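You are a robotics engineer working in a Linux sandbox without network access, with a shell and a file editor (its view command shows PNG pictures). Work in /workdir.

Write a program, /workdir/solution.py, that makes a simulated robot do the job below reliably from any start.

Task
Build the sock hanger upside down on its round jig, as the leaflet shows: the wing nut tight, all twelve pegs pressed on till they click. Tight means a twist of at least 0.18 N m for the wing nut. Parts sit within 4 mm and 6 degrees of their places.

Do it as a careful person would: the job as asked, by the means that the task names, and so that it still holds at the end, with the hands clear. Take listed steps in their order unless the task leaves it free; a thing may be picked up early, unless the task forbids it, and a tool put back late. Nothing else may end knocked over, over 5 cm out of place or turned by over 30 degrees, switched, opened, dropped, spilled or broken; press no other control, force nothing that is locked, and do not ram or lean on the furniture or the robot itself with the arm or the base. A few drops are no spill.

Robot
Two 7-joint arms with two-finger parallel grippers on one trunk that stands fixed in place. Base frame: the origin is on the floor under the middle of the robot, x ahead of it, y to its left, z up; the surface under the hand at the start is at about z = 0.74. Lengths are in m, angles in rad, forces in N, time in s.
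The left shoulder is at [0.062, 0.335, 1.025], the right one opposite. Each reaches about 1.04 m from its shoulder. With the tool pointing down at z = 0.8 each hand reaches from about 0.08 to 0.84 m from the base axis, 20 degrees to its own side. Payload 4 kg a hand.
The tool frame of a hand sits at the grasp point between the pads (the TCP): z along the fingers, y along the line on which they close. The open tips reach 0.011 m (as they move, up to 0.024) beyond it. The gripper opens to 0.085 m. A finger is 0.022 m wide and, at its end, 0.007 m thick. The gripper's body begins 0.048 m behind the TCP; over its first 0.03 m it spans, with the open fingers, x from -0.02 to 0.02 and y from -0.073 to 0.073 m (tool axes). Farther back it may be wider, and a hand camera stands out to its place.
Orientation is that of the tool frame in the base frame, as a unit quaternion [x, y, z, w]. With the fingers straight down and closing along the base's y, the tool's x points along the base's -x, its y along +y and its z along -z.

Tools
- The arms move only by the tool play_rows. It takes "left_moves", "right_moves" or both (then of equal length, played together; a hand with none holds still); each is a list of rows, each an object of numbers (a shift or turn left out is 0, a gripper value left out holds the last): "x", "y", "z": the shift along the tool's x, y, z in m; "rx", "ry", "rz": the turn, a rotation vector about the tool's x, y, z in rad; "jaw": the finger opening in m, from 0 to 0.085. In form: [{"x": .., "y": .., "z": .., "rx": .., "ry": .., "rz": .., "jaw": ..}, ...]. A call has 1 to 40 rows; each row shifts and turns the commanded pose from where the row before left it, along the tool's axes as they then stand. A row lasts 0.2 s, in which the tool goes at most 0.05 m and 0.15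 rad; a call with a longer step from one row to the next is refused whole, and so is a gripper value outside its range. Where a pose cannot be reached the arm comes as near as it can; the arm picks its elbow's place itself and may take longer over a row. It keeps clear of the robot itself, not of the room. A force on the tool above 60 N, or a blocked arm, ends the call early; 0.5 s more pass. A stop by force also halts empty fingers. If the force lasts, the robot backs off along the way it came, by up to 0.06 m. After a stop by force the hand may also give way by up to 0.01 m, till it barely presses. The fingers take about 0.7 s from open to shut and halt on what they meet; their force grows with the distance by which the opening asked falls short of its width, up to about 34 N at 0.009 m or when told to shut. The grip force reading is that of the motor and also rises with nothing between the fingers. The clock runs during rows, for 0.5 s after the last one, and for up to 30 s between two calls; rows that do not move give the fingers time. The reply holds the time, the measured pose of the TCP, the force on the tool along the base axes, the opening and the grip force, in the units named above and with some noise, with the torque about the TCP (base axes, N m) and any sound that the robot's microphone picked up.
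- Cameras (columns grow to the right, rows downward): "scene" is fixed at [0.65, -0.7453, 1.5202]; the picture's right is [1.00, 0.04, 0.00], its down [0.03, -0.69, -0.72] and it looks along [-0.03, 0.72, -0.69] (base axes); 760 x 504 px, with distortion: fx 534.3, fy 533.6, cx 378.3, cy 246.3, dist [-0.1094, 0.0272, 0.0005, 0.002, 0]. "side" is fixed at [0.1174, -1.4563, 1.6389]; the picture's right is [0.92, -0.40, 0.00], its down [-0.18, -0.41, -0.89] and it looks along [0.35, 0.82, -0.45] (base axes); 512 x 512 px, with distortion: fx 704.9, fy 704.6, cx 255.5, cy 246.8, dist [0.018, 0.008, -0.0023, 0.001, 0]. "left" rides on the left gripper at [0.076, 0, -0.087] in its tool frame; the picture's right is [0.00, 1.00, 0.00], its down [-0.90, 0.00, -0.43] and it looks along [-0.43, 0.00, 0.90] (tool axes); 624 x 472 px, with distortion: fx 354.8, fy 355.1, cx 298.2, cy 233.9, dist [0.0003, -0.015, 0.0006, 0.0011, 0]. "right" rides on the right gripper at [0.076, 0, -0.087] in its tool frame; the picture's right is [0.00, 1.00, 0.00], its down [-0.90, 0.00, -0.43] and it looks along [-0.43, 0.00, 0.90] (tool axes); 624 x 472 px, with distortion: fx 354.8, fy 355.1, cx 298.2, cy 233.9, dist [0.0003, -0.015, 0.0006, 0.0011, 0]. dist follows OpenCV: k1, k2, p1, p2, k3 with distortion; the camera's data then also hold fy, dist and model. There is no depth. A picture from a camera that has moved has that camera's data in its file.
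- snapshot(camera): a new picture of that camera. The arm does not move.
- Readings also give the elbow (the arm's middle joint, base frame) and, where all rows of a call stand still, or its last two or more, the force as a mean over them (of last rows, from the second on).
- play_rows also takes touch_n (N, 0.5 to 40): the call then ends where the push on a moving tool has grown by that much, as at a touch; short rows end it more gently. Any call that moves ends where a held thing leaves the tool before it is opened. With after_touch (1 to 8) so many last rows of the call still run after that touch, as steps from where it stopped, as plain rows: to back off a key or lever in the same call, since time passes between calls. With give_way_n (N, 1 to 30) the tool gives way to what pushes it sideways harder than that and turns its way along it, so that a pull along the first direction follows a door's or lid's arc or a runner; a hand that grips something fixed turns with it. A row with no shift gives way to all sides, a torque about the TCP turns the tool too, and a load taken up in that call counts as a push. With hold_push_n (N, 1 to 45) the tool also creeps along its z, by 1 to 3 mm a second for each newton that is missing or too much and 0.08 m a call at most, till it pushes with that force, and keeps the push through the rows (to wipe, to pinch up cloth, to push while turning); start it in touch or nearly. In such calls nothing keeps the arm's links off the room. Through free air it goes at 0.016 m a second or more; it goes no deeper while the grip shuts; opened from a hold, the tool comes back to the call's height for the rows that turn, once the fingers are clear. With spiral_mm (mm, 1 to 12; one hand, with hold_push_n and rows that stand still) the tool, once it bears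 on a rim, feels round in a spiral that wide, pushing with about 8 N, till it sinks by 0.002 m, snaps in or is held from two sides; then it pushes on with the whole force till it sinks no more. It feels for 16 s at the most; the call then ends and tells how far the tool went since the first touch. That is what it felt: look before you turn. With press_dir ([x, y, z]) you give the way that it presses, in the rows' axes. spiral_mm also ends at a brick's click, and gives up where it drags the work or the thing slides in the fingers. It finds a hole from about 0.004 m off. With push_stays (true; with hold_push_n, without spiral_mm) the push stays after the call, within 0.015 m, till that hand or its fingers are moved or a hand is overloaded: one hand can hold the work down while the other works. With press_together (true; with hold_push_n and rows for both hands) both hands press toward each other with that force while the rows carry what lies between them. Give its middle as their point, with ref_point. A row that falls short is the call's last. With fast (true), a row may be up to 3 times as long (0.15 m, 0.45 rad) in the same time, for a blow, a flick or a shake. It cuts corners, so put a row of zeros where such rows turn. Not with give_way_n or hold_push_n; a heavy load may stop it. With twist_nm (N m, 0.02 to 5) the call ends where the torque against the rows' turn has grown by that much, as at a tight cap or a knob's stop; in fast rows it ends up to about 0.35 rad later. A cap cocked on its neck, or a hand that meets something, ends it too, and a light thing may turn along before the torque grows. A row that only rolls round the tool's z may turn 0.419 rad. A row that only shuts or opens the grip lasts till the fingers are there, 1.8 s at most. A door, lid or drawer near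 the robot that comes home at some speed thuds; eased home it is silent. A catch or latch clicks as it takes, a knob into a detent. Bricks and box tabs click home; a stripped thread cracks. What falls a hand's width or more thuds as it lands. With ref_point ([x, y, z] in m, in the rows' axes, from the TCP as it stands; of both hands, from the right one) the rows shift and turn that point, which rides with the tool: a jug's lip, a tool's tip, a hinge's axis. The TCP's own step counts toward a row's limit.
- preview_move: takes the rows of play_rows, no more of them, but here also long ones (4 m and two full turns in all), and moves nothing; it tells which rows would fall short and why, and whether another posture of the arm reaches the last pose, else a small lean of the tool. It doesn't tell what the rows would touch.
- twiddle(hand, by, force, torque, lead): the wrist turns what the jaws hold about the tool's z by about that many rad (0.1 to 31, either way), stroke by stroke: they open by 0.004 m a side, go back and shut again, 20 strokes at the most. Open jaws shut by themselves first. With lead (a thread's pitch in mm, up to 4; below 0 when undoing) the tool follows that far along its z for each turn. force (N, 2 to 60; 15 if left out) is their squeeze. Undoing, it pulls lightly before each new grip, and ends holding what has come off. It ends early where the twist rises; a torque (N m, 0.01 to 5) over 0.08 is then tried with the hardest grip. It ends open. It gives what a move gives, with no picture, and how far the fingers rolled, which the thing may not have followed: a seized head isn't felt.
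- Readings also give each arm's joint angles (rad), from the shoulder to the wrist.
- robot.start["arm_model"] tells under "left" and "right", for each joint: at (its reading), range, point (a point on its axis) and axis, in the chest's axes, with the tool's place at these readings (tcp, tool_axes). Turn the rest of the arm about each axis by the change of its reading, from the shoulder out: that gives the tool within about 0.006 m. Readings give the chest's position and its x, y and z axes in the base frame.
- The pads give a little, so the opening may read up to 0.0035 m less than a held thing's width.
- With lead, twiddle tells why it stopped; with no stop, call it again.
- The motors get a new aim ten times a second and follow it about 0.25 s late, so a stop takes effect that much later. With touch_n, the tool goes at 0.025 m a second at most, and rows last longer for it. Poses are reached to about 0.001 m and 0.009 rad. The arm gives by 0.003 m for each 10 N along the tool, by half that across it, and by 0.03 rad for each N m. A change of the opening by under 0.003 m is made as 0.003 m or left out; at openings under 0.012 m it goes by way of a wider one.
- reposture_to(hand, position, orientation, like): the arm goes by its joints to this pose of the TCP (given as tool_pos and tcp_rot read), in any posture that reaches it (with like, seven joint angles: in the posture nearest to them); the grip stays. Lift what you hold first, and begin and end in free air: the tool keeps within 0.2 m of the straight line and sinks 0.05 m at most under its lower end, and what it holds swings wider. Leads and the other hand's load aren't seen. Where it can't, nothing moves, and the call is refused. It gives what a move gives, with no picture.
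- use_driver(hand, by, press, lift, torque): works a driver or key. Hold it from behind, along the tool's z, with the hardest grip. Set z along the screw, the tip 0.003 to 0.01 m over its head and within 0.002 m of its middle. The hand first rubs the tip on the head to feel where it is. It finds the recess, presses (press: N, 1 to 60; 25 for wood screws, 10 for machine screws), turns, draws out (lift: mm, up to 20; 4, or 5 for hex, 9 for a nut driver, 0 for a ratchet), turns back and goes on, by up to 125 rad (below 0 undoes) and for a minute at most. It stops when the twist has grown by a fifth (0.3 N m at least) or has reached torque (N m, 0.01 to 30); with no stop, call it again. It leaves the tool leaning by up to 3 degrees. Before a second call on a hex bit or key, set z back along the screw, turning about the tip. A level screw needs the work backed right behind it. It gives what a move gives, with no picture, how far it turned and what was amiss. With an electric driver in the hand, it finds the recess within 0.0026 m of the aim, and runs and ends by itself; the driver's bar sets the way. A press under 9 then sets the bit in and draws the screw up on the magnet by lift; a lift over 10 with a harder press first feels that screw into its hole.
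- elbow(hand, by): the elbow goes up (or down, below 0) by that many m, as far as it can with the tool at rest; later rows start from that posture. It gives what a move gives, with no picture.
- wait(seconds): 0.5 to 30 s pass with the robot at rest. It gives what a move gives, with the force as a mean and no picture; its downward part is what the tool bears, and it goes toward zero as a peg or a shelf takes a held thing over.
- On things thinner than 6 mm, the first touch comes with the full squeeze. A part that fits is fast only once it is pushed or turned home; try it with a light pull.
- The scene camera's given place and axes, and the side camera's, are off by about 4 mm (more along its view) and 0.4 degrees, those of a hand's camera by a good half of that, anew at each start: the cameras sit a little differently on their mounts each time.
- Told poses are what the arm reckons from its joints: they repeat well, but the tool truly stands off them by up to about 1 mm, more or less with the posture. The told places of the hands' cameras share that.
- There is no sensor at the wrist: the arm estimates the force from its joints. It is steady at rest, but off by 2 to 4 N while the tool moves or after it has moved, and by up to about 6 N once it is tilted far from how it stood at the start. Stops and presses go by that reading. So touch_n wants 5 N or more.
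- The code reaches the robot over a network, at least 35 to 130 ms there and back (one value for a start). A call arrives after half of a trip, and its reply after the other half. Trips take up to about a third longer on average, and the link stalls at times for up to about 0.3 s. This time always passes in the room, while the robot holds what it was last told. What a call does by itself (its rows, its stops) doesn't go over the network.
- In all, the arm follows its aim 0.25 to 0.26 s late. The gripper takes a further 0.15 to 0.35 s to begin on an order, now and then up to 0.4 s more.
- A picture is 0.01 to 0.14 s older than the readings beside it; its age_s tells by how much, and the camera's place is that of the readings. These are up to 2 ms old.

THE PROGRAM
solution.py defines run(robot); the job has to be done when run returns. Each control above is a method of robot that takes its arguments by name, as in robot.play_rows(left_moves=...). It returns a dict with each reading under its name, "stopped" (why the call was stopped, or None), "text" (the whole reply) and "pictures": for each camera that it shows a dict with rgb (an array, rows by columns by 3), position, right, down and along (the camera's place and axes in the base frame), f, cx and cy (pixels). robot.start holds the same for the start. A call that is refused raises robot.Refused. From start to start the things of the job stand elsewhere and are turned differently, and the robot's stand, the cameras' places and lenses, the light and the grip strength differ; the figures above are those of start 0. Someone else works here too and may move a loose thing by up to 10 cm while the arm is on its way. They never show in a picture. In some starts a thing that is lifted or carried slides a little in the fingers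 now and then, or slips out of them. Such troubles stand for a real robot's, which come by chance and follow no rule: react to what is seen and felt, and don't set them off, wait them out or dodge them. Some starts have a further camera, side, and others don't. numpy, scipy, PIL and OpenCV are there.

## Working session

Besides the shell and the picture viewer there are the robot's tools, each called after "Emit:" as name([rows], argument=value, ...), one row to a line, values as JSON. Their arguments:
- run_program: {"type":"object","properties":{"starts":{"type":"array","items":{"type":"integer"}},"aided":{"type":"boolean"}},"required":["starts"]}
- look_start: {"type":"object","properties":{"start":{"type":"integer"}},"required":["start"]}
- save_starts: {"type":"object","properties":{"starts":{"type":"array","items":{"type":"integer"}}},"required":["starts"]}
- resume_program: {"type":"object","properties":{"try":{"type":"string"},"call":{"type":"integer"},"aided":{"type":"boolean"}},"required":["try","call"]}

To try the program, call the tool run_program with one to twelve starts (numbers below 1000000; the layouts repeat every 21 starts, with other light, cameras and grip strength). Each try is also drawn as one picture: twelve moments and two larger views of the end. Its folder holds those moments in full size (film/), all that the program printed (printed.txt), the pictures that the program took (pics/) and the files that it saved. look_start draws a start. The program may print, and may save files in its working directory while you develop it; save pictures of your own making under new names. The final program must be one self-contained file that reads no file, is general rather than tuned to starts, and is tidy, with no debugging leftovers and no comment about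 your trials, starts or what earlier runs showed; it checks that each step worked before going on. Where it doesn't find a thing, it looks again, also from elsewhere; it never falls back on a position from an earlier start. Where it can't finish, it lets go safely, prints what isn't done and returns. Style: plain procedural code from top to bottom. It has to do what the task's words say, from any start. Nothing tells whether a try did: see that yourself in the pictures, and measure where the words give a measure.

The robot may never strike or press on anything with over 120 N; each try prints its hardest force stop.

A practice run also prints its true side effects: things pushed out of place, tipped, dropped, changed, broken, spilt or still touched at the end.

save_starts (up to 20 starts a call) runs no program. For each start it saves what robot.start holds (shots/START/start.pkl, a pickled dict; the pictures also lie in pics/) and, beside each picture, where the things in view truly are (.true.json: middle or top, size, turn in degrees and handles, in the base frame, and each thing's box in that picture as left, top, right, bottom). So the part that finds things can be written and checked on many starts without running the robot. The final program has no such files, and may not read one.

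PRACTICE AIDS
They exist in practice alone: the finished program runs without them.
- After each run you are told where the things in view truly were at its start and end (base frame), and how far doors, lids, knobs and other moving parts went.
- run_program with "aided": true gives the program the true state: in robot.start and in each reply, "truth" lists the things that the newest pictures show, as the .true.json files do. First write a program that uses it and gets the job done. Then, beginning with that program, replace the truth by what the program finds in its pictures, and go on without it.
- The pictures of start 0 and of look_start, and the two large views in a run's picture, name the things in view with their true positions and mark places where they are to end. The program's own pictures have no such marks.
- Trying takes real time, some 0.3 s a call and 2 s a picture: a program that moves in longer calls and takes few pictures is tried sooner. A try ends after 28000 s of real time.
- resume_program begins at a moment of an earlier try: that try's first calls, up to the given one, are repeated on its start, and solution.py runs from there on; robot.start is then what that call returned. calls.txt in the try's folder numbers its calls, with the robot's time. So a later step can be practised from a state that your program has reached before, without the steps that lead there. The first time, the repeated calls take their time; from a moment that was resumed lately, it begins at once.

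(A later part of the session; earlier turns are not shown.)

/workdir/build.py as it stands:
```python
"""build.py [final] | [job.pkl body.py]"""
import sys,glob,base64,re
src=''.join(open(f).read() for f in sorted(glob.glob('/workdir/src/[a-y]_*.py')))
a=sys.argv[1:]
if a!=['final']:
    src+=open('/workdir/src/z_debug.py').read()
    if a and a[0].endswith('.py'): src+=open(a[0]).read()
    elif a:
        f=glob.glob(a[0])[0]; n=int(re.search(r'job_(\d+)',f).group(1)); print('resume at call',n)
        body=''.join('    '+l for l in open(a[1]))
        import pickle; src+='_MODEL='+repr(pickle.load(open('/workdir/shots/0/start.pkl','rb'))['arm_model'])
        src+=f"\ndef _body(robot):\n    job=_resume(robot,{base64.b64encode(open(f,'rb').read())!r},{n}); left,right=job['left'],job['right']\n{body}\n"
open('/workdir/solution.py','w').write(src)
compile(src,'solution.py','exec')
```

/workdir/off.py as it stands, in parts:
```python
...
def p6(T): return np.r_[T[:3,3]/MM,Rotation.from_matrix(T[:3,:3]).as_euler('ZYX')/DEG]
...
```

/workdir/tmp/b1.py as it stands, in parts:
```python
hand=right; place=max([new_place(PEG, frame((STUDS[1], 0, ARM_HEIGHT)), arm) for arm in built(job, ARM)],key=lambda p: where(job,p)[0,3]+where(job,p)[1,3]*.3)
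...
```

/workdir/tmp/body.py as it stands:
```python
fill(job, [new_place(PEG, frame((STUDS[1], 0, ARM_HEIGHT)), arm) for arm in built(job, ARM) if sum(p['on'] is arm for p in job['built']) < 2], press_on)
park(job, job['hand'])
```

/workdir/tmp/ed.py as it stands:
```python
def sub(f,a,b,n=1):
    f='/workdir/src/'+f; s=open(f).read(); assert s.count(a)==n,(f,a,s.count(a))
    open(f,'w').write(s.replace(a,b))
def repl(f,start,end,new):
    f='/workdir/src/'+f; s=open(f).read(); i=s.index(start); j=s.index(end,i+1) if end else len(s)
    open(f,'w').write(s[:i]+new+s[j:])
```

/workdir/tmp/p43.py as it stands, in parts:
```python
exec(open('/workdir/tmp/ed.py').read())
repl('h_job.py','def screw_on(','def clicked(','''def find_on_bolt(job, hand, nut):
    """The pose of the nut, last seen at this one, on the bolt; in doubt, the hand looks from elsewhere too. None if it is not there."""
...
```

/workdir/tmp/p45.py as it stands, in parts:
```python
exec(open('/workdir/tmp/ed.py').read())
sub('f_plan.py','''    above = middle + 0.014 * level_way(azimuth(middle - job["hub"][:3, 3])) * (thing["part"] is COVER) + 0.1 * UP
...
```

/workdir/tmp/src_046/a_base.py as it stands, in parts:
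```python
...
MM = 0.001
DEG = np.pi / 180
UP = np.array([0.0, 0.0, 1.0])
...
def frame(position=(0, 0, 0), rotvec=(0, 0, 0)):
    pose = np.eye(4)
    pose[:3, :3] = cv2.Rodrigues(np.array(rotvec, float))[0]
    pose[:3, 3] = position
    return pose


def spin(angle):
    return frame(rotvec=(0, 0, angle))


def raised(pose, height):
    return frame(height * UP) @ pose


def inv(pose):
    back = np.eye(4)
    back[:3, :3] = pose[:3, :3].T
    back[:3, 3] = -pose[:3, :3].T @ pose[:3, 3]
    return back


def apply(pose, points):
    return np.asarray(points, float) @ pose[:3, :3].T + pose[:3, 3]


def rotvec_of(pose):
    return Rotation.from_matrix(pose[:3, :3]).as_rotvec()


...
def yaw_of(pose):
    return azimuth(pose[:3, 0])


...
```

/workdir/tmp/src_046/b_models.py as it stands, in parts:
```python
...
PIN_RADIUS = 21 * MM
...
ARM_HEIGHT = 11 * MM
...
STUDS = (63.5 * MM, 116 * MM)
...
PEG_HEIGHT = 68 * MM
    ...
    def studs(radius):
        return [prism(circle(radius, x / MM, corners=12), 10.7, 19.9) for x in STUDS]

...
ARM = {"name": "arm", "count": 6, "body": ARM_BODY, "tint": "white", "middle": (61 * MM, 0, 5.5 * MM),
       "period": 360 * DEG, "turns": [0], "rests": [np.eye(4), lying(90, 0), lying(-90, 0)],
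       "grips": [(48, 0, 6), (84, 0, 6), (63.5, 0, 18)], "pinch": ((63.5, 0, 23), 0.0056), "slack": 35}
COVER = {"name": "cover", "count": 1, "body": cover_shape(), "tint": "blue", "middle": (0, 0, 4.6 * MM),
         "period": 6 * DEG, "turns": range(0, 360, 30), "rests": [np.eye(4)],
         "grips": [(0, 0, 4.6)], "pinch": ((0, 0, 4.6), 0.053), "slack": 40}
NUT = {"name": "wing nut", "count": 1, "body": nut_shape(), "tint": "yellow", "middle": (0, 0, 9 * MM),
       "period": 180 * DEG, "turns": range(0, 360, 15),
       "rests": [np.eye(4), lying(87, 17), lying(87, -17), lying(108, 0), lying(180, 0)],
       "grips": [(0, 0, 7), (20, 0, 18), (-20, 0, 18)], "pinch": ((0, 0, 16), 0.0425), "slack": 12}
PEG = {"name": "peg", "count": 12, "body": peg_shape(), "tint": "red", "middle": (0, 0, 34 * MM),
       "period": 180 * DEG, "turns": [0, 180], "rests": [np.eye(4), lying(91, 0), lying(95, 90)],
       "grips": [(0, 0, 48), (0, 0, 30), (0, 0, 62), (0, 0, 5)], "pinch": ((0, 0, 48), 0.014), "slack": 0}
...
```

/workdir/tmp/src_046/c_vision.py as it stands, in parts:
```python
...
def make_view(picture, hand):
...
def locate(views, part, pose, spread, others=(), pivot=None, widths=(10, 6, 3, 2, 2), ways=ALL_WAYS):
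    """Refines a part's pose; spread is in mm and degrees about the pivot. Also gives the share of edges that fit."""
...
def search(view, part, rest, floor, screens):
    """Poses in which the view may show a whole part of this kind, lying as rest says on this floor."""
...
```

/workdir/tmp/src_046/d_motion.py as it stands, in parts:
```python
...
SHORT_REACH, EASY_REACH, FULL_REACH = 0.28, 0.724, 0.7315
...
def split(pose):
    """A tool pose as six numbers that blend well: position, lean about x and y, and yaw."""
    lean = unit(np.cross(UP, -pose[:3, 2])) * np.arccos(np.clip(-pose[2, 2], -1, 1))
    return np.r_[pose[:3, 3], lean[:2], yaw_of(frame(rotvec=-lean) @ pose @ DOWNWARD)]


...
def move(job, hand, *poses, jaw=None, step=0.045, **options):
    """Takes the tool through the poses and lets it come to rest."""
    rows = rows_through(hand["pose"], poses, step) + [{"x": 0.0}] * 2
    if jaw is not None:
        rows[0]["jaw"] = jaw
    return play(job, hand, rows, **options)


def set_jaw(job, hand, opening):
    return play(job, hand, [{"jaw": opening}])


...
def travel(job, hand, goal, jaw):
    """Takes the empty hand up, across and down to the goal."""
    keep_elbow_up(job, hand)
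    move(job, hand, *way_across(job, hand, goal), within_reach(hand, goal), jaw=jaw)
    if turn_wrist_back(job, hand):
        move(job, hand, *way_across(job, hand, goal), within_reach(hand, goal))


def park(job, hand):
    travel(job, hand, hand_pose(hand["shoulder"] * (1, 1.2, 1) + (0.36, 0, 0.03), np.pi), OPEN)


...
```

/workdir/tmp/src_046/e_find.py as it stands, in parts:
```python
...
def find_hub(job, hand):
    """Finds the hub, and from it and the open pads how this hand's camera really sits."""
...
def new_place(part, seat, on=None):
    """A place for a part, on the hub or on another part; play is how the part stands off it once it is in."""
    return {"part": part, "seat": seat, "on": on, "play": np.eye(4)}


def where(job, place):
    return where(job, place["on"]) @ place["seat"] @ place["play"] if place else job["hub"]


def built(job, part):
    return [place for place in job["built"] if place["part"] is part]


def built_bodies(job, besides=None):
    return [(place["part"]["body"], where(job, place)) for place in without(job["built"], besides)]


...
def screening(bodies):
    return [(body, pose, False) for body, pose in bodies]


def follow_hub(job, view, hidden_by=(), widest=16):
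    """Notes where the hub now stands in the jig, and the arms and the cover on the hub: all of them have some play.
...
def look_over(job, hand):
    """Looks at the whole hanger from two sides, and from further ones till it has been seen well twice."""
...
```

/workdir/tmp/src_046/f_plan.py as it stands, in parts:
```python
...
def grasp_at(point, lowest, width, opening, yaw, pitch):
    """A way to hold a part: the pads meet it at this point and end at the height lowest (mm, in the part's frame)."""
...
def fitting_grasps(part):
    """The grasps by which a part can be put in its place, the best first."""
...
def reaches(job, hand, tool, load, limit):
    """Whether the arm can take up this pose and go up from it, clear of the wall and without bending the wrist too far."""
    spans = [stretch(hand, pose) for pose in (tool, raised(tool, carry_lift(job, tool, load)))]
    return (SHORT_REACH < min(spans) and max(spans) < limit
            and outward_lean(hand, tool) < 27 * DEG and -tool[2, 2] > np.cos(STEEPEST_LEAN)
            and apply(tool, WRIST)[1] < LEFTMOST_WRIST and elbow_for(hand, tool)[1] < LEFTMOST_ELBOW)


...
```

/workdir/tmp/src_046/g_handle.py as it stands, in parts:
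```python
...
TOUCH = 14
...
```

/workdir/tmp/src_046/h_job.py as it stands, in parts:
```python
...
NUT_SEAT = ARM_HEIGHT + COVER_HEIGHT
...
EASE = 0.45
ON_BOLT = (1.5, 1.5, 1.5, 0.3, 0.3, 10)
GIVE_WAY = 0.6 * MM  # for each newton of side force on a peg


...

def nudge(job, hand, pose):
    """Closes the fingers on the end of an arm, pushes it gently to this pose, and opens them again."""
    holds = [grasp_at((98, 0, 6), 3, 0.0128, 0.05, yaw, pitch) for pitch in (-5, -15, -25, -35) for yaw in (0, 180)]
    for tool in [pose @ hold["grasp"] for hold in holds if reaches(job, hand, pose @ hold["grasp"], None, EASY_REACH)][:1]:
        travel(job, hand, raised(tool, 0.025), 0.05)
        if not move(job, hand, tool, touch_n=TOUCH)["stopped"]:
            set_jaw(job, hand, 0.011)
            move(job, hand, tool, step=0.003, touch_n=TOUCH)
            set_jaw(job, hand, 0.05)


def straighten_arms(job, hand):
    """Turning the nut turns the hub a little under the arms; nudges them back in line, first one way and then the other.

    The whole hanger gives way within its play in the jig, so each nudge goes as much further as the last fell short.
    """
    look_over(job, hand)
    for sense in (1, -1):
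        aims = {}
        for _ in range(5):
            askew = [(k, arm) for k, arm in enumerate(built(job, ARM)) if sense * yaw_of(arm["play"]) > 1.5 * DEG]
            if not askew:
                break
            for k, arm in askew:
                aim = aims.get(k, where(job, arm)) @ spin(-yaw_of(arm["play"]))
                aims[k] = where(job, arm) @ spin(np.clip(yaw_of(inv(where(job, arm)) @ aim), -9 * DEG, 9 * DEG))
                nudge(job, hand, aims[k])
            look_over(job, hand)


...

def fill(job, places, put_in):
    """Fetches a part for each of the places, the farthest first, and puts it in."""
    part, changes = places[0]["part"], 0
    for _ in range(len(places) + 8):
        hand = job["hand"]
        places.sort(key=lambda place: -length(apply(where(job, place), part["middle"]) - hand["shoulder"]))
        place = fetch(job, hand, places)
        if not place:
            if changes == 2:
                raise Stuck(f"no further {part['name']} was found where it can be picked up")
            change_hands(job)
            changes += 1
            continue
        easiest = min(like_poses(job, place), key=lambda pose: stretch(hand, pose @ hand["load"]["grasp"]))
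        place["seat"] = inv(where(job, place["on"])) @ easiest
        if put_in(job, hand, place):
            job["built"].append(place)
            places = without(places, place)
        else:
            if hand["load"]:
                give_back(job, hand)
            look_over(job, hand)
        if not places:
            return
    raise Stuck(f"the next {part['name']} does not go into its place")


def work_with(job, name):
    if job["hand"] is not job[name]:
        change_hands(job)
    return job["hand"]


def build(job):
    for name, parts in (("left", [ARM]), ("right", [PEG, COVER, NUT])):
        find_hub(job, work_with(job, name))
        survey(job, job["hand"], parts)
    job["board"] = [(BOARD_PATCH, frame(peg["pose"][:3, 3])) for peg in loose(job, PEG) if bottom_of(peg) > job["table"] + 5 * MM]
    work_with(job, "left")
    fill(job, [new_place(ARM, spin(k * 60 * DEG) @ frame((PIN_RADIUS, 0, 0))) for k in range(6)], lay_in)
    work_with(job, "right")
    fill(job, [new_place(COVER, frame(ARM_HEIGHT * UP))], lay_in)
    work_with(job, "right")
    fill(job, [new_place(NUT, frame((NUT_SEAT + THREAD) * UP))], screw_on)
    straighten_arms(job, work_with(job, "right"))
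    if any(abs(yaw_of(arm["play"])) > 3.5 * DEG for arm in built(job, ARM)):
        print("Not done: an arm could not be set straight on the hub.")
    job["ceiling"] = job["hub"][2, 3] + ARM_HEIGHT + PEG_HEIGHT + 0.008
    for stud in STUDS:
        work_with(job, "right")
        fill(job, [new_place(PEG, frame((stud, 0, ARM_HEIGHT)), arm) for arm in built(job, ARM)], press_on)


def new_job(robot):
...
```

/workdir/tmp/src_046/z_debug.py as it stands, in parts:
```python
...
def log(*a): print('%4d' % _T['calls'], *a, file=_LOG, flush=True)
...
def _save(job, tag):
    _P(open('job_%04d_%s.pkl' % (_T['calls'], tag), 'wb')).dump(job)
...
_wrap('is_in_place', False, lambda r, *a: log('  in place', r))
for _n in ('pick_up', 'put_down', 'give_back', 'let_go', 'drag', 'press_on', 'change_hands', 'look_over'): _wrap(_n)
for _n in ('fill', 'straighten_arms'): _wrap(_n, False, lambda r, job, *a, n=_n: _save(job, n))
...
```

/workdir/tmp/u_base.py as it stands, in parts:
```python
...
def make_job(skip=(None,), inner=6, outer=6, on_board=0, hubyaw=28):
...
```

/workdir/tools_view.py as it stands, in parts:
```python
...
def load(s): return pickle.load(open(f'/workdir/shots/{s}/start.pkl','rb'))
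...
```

```bash
cd /workdir && cat > tmp/e50.py <<'EOF'
exec(open('/workdir/tmp/ed.py').read())
repl('h_job.py','def nudge(','def straighten_arms(','''def nudge(job, hand, pose, holds):
    """Closes the fingers on a part that stands askew, pushes it gently to this pose, and opens them again."""
    for hold in [hold for hold in holds if reaches(job, hand, pose @ hold["grasp"], None, EASY_REACH)][:1]:
        tool = pose @ hold["grasp"]
        travel(job, hand, raised(tool, 0.025), hold["opening"])
        if not move(job, hand, tool, touch_n=TOUCH)["stopped"]:
            set_jaw(job, hand, hold["width"] - 1.8 * MM)
            move(job, hand, tool, step=0.003, touch_n=TOUCH)
            set_jaw(job, hand, hold["opening"])


''')
sub('h_job.py','''    look_over(job, hand)
    for sense in (1, -1):
''','''    holds = [grasp_at((98, 0, 6), 3, 0.0128, 0.05, yaw, pitch) for pitch in (-5, -15, -25, -35) for yaw in (0, 180)]
    look_over(job, hand)
    for sense in (1, -1):
''')
sub('h_job.py','nudge(job, hand, aims[k])','nudge(job, hand, aims[k], holds)')
sub('h_job.py','def fill(job, places, put_in):','''def swivelled(job, hand, arm):
    """Looks down on an arm and gives those of its pegs that are turned on their studs."""
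    view = look_from(job, hand, apply(where(job, arm), (np.mean(STUDS), 0, 0)), 0.24)
    follow_hub(job, view)
    askew = []
    for peg in [peg for peg in built(job, PEG) if peg["on"] is arm]:
        pose, share = max((locate([view], PEG, where(job, peg) @ spin(turn * DEG), ON_STUD, screening(built_bodies(job, peg)))
                           for turn in (0, -15, 15, -30, 30)), key=best_fit)
        if share > 0.35 and abs(yaw_of(inv(where(job, peg)) @ pose)) > 3 * DEG:
            askew.append(peg)
    return askew


def straighten_pegs(job, hand):
    """A peg may swivel on its stud while the others are pressed on; a squeeze on its flanks sets it in line again."""
    for arm in built(job, ARM):
        askew = swivelled(job, hand, arm)
        for _ in range(3):
            for peg in askew:
                nudge(job, hand, where(job, peg), fitting_grasps(PEG))
            askew = askew and swivelled(job, hand, arm)
        if askew:
            print("Not done: a peg could not be set in line with its arm.")


def fill(job, places, put_in):''')
sub('h_job.py','ON_BOLT = (1.5, 1.5, 1.5, 0.3, 0.3, 10)\n','ON_BOLT = (1.5, 1.5, 1.5, 0.3, 0.3, 10)\nON_STUD = (1, 1, 1, 1, 1, 8)\n')
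sub('h_job.py','''for arm in built(job, ARM)], press_on)
''','''for arm in built(job, ARM)], press_on)
    straighten_pegs(job, work_with(job, "right"))
''')
EOF
python tmp/e50.py && cat > tmp/t80.py <<'EOF'
exec(open('/workdir/tmp/u_base.py').read())
from PIL import Image
run=sys.argv[1]
def pic(i):
    f=glob.glob(f'/workdir/runs/{run}/pics/{i:03d}_*.png')[0]
    c=json.load(open(f[:-3]+'json')); c['rgb']=np.array(Image.open(f).convert('RGB')); return c
ids=sorted(int(f.split('/')[-1].split('_')[0]) for f in glob.glob(f'/workdir/runs/{run}/pics/*_right.png'))[1:]
job,arms=make_job(inner=0,outer=0); hand=job['right']; hand['opening']=0.085
it=iter(ids)
def look_from(*a,**k): return make_view(pic(next(it)),hand)
j2=dict(job,built=[]); find_hub(j2,hand)
print(p6(j2['hub']), (hand['mount error'][:3,3]/MM).round(2), (rotvec_of(hand['mount error'])/DEG).round(2))
EOF
python tmp/t80.py 046_start130
```

```text
[685.32   0.7  823.19  30.11   0.     0.  ] [ 0.27  0.28 -1.41] [-0.12  0.05  0.07]
```

```bash
cd /workdir && head -1 tmp/head108.py > tmp/b130.py && cat >> tmp/b130.py <<'EOF'
def _truth(robot):
    r=robot.snapshot(camera='scene')
    t=r.get('truth'); t=t['things'] if isinstance(t,dict) else t
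    log('TRUTH',[(x['name'][-3:],round(x['centre'][0]*1000),round(x['centre'][1]*1000),x['yaw']) for x in t or []])
def _body(robot):
    robot.start['arm_model']=_MODEL; robot.start.setdefault('chest position',[0,0,1.025])
    job=new_job(robot); job['hand']=hand=job['right']
    hand['mount error']=frame(np.array((0.27,0.28,-1.41))*MM,np.array((-0.12,0.05,0.07))*DEG)
    job['hub']=frame((0.6853,0.0007,0.82319))@spin(28*DEG); job['table']=0.7407
    arms=[new_place(ARM, spin(k*60*DEG)@frame((PIN_RADIUS,0,0))) for k in range(6)]
    job['built']=arms+[new_place(COVER, frame(ARM_HEIGHT*UP)),new_place(NUT, frame(NUT_SEAT*UP))]
    job['built']+=[new_place(PEG, frame((s,0,ARM_HEIGHT)),a) for s in STUDS for a in arms]
    job['ceiling']=job['hub'][2,3]+ARM_HEIGHT+PEG_HEIGHT+0.008
    look_over(job,hand); _truth(robot); _save(job,'before')
    straighten_pegs(job,hand); _truth(robot)
    for k,peg in enumerate(built(job,PEG)):
        log('NUDGE',k); nudge(job,hand,where(job,peg)@spin((8 if k%2 else -8)*DEG),fitting_grasps(PEG))
    _truth(robot)
    straighten_pegs(job,hand); _truth(robot)
    park(job,job['hand'])
EOF
python build.py tmp/b130.py
```

```text
(no output)
```

Emit:
resume_program(try="046_start130", call=649, aided=true)

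```text
start 130: the program ran to its end; ended at 1518 s after 172 calls; force stops 0; side effects: none; picture: runs/050_start130/film.png
truly, at the start (base frame, m): hanger arm middle [0.54, 0.295, 0.75], turned 90.0 degrees; hanger arm middle [0.589, 0.293, 0.75], turned 85.0 degrees; hanger arm middle [0.636, 0.302, 0.75], turned 85.0 degrees; hanger arm middle [0.687, 0.317, 0.75], turned 89.0 degrees; hanger arm middle [0.731, 0.326, 0.75], turned 85.0 degrees; hanger arm middle [0.811, 0.302, 0.75], turned 72.0 degrees; hub cover middle [0.82, -0.169, 0.744], turned -90.0 degrees; hanger peg middle [0.555, -0.218, 0.784], turned -90.0 degrees; hanger peg middle [0.555, -0.266, 0.784], turned -90.0 degrees; hanger peg middle [0.555, -0.314, 0.784], turned -90.0 degrees; hanger peg middle [0.555, -0.362, 0.784], turned -90.0 degrees; hanger peg middle [0.61, -0.218, 0.784], turned -90.0 degrees; hanger peg middle [0.61, -0.266, 0.784], turned -90.0 degrees; hanger peg middle [0.61, -0.314, 0.784], turned -90.0 degrees; hanger peg middle [0.61, -0.362, 0.784], turned -90.0 degrees; hanger peg middle [0.665, -0.218, 0.784], turned -90.0 degrees
truly, at the end (base frame, m): hanger arm middle [0.686, 0.081, 0.833], turned 90.0 degrees; hanger arm middle [0.758, 0.039, 0.833], turned 28.0 degrees; hanger arm middle [0.755, -0.042, 0.833], turned -30.0 degrees; hanger arm middle [0.684, -0.082, 0.833], turned -90.0 degrees; hanger arm middle [0.613, -0.039, 0.833], turned -152.0 degrees; hanger arm middle [0.616, 0.042, 0.833], turned 149.0 degrees; hub cover middle [0.685, -0.001, 0.838], turned -124.0 degrees; hanger peg middle [0.757, -0.043, 0.868], turned 151.0 degrees; hanger peg middle [0.612, -0.04, 0.868], turned 28.0 degrees; hanger peg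 middle [0.802, -0.069, 0.868], turned 151.0 degrees; hanger peg middle [0.566, -0.064, 0.868], turned -152.0 degrees; hanger peg middle [0.686, 0.083, 0.868], turned -89.0 degrees; hanger peg middle [0.684, -0.084, 0.868], turned 89.0 degrees; hanger peg middle [0.686, 0.136, 0.868], turned 91.0 degrees; hanger peg middle [0.684, -0.135, 0.868], turned -90.0 degrees; hanger peg middle [0.759, 0.04, 0.868], turned 28.0 degrees
```

```bash
cd /workdir && cat runs/050_start130/printed.txt; python - <<'EOF'
import re
L=open('/workdir/runs/050_start130/log.txt').read().splitlines()
best={}
out=[]
for l in L:
    if 'TRUTH' in l: out.append(l[:700])
    elif 'NUDGE' in l: out.append(l)
    elif 'fit#' in l and 'peg' in l:
        m=re.search(r'v(\d+) peg\s+\[(.*?)\] d .*share ([\d.]+)',l); v=int(m.group(1)); p=[float(x) for x in m.group(2).split()]; s=float(m.group(3))
        if out and isinstance(out[-1],list) and len(out[-1])<5: out[-1].append((s,v,p))
        else: out.append([(s,v,p)])
    elif 'play' in l and ('touch' in l and 'ended' in l.lower() or 'stop' in l): out.append(l[:200])
    elif 'play' in l and " 1 [" in l and 'w 1' in l: out.append('   '+l[10:110])
for o in out:
    if isinstance(o,list):
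        b=max(o); print('  v%d'%b[1],b[2],b[0],'| all',[(round(x[2][3]),x[0]) for x in o][1:3])
    else: print(o)
EOF
```

```text
   5 TRUTH [('arm', 687, 83, 89.0), ('arm', 758, 40, 27.0), ('arm', 754, -42, -31.0), ('arm', 682, -80, -92.0), ('arm', 612, -36, -153.0), ('arm', 616, 45, 148.0), ('ver', 685, 1, -125.0), ('peg', 756, -43, 142.0), ('peg', 610, -37, 27.0), ('peg', 800, -70, 149.0), ('peg', 564, -61, -153.0), ('peg', 687, 85, -91.0), ('peg', 682, -82, 89.0), ('peg', 688, 138, 89.0), ('peg', 681, -134, -93.0), ('peg', 760, 41, 27.0)]
  v2 [760.5, 41.4, 834.3, 26.4, -0.2, -0.2] 1.0 | all [(26, 0.99), (27, 1.0)]
  v2 [807.0, 65.0, 834.3, 25.9, -0.2, -0.2] 0.99 | all [(26, 0.99), (28, 0.98)]
  v3 [687.6, 86.4, 834.4, 89.6, -0.4, -0.4] 0.93 | all [(89, 0.93), (90, 0.93)]
  v3 [688.8, 138.3, 834.2, 88.8, 1.0, -0.1] 0.95 | all [(89, 0.95), (89, 0.94)]
  v4 [614.9, 47.1, 834.6, 147.3, 0.0, -0.2] 0.95 | all [(147, 0.95), (148, 0.93)]
  v4 [570.8, 75.1, 834.4, 147.4, 1.1, -0.2] 0.91 | all [(147, 0.9), (147, 0.91)]
  v5 [611.7, -36.3, 834.3, -156.3, 0.4, 0.0] 1.0 | all [(-156, 1.0), (-153, 0.97)]
  v5 [565.3, -59.9, 834.2, -154.4, 1.0, -0.0] 0.98 | all [(-154, 0.98), (-153, 0.97)]
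  v6 [683.2, -81.2, 834.5, -90.7, -0.0, 0.2] 0.93 | all [(-92, 0.92), (-91, 0.92)]
  v6 [681.9, -133.5, 834.4, -93.2, 0.4, 0.3] 0.94 | all [(-93, 0.93), (-92, 0.93)]
  v7 [756.9, -41.7, 834.4, -37.0, -0.4, 0.6] 0.95 | all [(-38, 0.95), (-37, 0.95)]
  v7 [801.0, -69.0, 833.8, -31.1, 0.0, -0.1] 0.96 | all [(-32, 0.82), (-31, 0.96)]
   lay r 1 [752.  -38.7 903.7 148.  -25.   -0.3] F [1.0, 0.0, -0.2] Mz 0.24 w 12.0 j7 -0.935 t 1245.5 W
  v8 [757.4, -42.7, 834.3, -33.3, -0.4, 0.2] 0.96 | all [(-34, 0.96), (-33, 0.95)]
  v8 [802.1, -69.2, 833.9, -30.1, -0.0, -0.0] 0.97 | all [(-31, 0.91), (-30, 0.97)]
  25 TRUTH [('arm', 685, 81, 90.0), ('arm', 757, 39, 28.0), ('arm', 755, -43, -30.0), ('arm', 683, -82, -91.0), ('arm', 613, -39, -152.0), ('arm', 615, 42, 149.0), ('ver', 684, -1, -124.0), ('peg', 756, -43, 147.0), ('peg', 611, -40, 28.0), ('peg', 801, -70, 150.0), ('peg', 565, -65, -152.0), ('peg', 685, 83, -90.0), ('peg', 683, -84, 89.0), ('peg', 686, 136, 90.0), ('peg', 683, -136, -92.0), ('peg', 759, 40, 28.0)]
  25 NUDGE 0
   lay r 1 [ 754.1   37.8  903.  -159.8  -24.6    0. ] F [0.9, -0.6, -0.7] Mz 0.13 w 12.0 j7 0.033 t 12
  30 NUDGE 1
   lay r 1 [686.7  77.4 902.4 -82.1 -32.   -0.2] F [0.2, 0.2, 0.0] Mz 0.02 w 12.0 j7 1.431 t 1268.6 W17
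  35 NUDGE 2
   lay r 1 [610.6  47.  903.1 140.2 -14.9  -0.3] F [-0.1, -0.2, 0.3] Mz 0.06 w 12.0 j7 -1.175 t 1280.2 
  40 NUDGE 3
   lay r 1 [ 608.6  -42.   903.3 -144.2  -15.2   -0. ] F [0.1, -0.2, -1.4] Mz -0.07 w 12.0 j7 0.379 t 1
  45 NUDGE 4
   lay r 1 [682.8 -87.7 903.3 -99.2 -15.2  -0.2] F [0.8, 0.0, 0.0] Mz -0.09 w 12.0 j7 1.246 t 1298.2 W2
  50 NUDGE 5
   lay r 1 [753.1 -41.5 903.  156.9 -24.8  -0.1] F [0.4, -0.4, -0.6] Mz 0.06 w 12.0 j7 -0.792 t 1308.7 
  55 NUDGE 6
   lay r 1 [ 798.6   62.6  902.8 -160.   -32.2    0. ] F [1.7, -0.1, -0.2] Mz 0.02 w 12.0 j7 -0.035 t 1
  60 NUDGE 7
   lay r 1 [686.7 128.2 901.6 -82.5 -37.8  -0.2] F [1.9, -0.8, 0.1] Mz 0.23 w 12.0 j7 1.386 t 1327.9 W2
  65 NUDGE 8
   lay r 1 [565.8  74.3 902.9 139.9 -14.9  -0.1] F [0.8, -0.6, -1.3] Mz -0.09 w 12.0 j7 -1.286 t 1339.5
  70 NUDGE 9
   lay r 1 [ 562.1  -65.7  903.1 -144.2  -15.    -0.2] F [0.0, -1.0, -0.4] Mz 0.09 w 12.0 j7 0.339 t 13
  75 NUDGE 10
   lay r 1 [ 682.8 -140.4  903.2  -98.8  -15.1    0.1] F [0.6, 1.0, -0.5] Mz 0.02 w 12.0 j7 1.297 t 135
  80 NUDGE 11
   lay r 1 [797.6 -68.3 903.4 156.6 -25.    0. ] F [-0.2, -0.2, -1.2] Mz 0.1 w 12.0 j7 -0.787 t 1368.5 
  86 TRUTH [('arm', 686, 82, 89.0), ('arm', 757, 38, 27.0), ('arm', 754, -43, -31.0), ('arm', 683, -82, -91.0), ('arm', 612, -38, -153.0), ('arm', 615, 43, 148.0), ('ver', 684, -1, -124.0), ('peg', 756, -44, 157.0), ('peg', 610, -38, 33.0), ('peg', 800, -70, 157.0), ('peg', 564, -62, -146.0), ('peg', 686, 84, -84.0), ('peg', 683, -84, 81.0), ('peg', 687, 136, 97.0), ('peg', 682, -136, -99.0), ('peg', 759, 39, 20.0)]
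  v9 [759.8, 40.0, 834.3, 20.7, -0.8, -0.1] 0.97 | all [(19, 0.96), (20, 0.96)]
  v9 [806.1, 64.3, 834.1, 20.5, -0.3, 0.3] 1.0 | all [(20, 0.98), (20, 1.0)]
   lay r 1 [ 754.2   37.9  902.5 -152.6  -25.2   -0.3] F [0.6, -0.3, -1.7] Mz 0.05 w 12.0 j7 0.106 t 13
   lay r 1 [ 799.4   61.2  902.2 -152.9  -32.1   -0.3] F [1.3, 0.3, 0.0] Mz 0.14 w 12.0 j7 0.091 t 1387
  v10 [759.9, 40.1, 834.3, 28.1, -0.7, -0.4] 0.98 | all [(28, 0.94), (28, 0.96)]
  v10 [806.1, 64.4, 834.2, 27.3, -0.4, -0.3] 1.0 | all [(26, 0.97), (27, 1.0)]
  v11 [686.5, 83.9, 834.4, 95.8, -0.1, -0.4] 0.98 | all [(96, 0.98), (96, 0.95)]
  v11 [686.9, 135.8, 833.9, 98.0, 0.7, -0.2] 0.95 | all [(97, 0.93), (98, 0.93)]
   lay r 1 [685.6  78.7 903.6 -90.  -25.2   0.1] F [0.9, -0.3, 0.9] Mz 0.06 w 12.0 j7 1.182 t 1403.5 W3
   lay r 1 [686.4 129.8 902.2 -90.3 -31.9  -0.5] F [1.5, -1.0, -0.6] Mz 0.06 w 12.0 j7 1.178 t 1410.7 W
  v12 [685.9, 84.4, 834.4, 92.4, -0.2, -0.1] 0.95 | all [(91, 0.95), (92, 0.95)]
  v12 [686.3, 136.5, 834.1, 90.6, 0.5, 0.3] 0.97 | all [(90, 0.94), (91, 0.97)]
  v13 [613.6, 43.9, 834.6, 137.9, -0.3, -0.1] 0.94 | all [(138, 0.91), (140, 0.9)]
  v13 [569.3, 71.1, 834.2, 141.4, 0.8, -0.7] 0.97 | all [(141, 0.96), (141, 0.97)]
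   lay r 1 [608.9  45.7 902.9 148.9 -15.   -0.1] F [-0.3, -0.3, 0.1] Mz -0.02 w 12.0 j7 -1.066 t 1428.2
   lay r 1 [564.5  72.6 903.4 149.1 -14.7   0. ] F [0.4, -0.8, 1.9] Mz 0.08 w 12.0 j7 -1.133 t 1435.6 W
  v14 [613.2, 43.0, 834.7, 148.6, -0.3, 0.5] 0.95 | all [(148, 0.95), (149, 0.95)]
  v14 [568.3, 69.5, 834.4, 149.2, 0.9, 0.4] 0.96 | all [(148, 0.96), (149, 0.96)]
  v15 [612.1, -39.4, 834.5, -145.6, -0.2, 0.2] 1.0 | all [(-146, 0.97), (-145, 0.98)]
  v15 [565.9, -64.0, 834.3, -144.5, 0.4, -0.2] 0.97 | all [(-146, 0.93), (-145, 0.93)]
   lay r 1 [ 608.9  -41.4  903.4 -151.3  -15.2   -0.1] F [0.1, 0.1, -1.1] Mz 0.07 w 12.0 j7 0.183 t 145
   lay r 1 [ 562.6  -66.8  903.1 -151.   -14.9    0.2] F [0.0, -0.3, -0.3] Mz 0.0 w 12.0 j7 0.188 t 145
  v16 [612.2, -39.3, 834.5, -150.1, -0.2, -0.9] 1.0 | all [(-150, 0.97), (-150, 0.98)]
  v16 [566.4, -64.5, 834.4, -151.1, 0.0, -0.6] 0.91 | all [(-152, 0.91), (-150, 0.88)]
  v17 [685.2, -83.4, 834.5, -100.0, -0.4, -0.1] 0.93 | all [(-99, 0.93), (-97, 0.87)]
  v17 [685.5, -135.2, 834.5, -97.4, -0.2, -0.3] 0.94 | all [(-98, 0.93), (-97, 0.94)]
   lay r 1 [684.  -87.5 903.4 -90.5 -15.2  -0.1] F [0.3, 0.6, -0.2] Mz -0.04 w 12.0 j7 1.328 t 1474.9 W
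   lay r 1 [ 684.9 -140.1  902.9  -90.5  -15.2    0.2] F [0.3, -0.7, -0.2] Mz 0.11 w 12.0 j7 1.426 t 14
  v18 [685.1, -83.6, 834.5, -89.8, -0.6, 0.7] 0.94 | all [(-92, 0.9), (-90, 0.94)]
  v18 [685.3, -135.8, 834.3, -90.7, -0.9, 0.5] 0.96 | all [(-90, 0.93), (-90, 0.93)]
  v19 [757.5, -42.1, 834.4, -21.4, -0.8, 0.0] 0.98 | all [(-23, 0.98), (-22, 0.98)]
  v19 [802.6, -68.1, 833.9, -22.4, -0.4, -0.1] 0.97 | all [(-23, 0.95), (-22, 0.95)]
   lay r 1 [751.8 -39.9 903.1 149.9 -25.2   0.2] F [-0.1, -0.1, -0.5] Mz 0.04 w 12.0 j7 -0.944 t 1499.5
   lay r 1 [796.5 -65.7 901.9 149.7 -32.1  -0.2] F [0.4, -0.5, 0.2] Mz -0.03 w 12.0 j7 -0.962 t 1507.1 
  v20 [758.0, -42.2, 834.4, -30.2, -0.7, 0.6] 0.98 | all [(-30, 0.98), (-29, 0.96)]
  v20 [802.7, -68.7, 833.9, -28.2, -0.2, -0.1] 0.92 | all [(-30, 0.85), (-29, 0.92)]
 171 TRUTH [('arm', 686, 81, 90.0), ('arm', 758, 39, 28.0), ('arm', 755, -42, -30.0), ('arm', 684, -82, -90.0), ('arm', 613, -39, -152.0), ('arm', 616, 42, 149.0), ('ver', 685, -1, -124.0), ('peg', 757, -43, 151.0), ('peg', 612, -40, 28.0), ('peg', 802, -69, 151.0), ('peg', 566, -64, -152.0), ('peg', 686, 83, -89.0), ('peg', 684, -84, 89.0), ('peg', 686, 136, 91.0), ('peg', 684, -135, -90.0), ('peg', 759, 40, 28.0)]
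```

```bash
cd /workdir && cat > tmp/e51.py <<'EOF'
exec(open('/workdir/tmp/ed.py').read())
repl('h_job.py','def swivelled(','def fill(','''def pegs_askew(job, hand, arm):
    """Looks down on an arm and gives those of its pegs that are not seen in line with it."""
    view = look_from(job, hand, apply(where(job, arm), (np.mean(STUDS), 0, 0)), 0.24)
    follow_hub(job, view)
    askew = []
    for peg in [peg for peg in built(job, PEG) if peg["on"] is arm]:
        pose, share = max((locate([view], PEG, where(job, peg) @ spin(turn * DEG), ON_STUD, screening(built_bodies(job, peg)))
                           for turn in (0, -15, 15, -30, 30)), key=best_fit)
        if share < 0.35 or abs(yaw_of(inv(where(job, peg)) @ pose)) > 3 * DEG:
            askew.append(peg)
    return askew


def straighten_pegs(job, hand):
    """A peg can swivel on its stud after it has clicked; a squeeze on its flanks sets it in line again."""
    for arm in built(job, ARM):
        for _ in range(4):
            askew = pegs_askew(job, hand, arm)
            if not askew:
                break
            for peg in askew:
                nudge(job, hand, where(job, peg), fitting_grasps(PEG))
        else:
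            print("Not done: a peg could not be set in line with its arm.")


''')
sub('z_debug.py',"'change_hands', 'look_over')","'change_hands', 'look_over', 'nudge', 'straighten_pegs')")
EOF
python tmp/e51.py && python build.py && df -h /workdir | tail -1
```

```text
/dev/vda        252G   30G   52G  37% /
```

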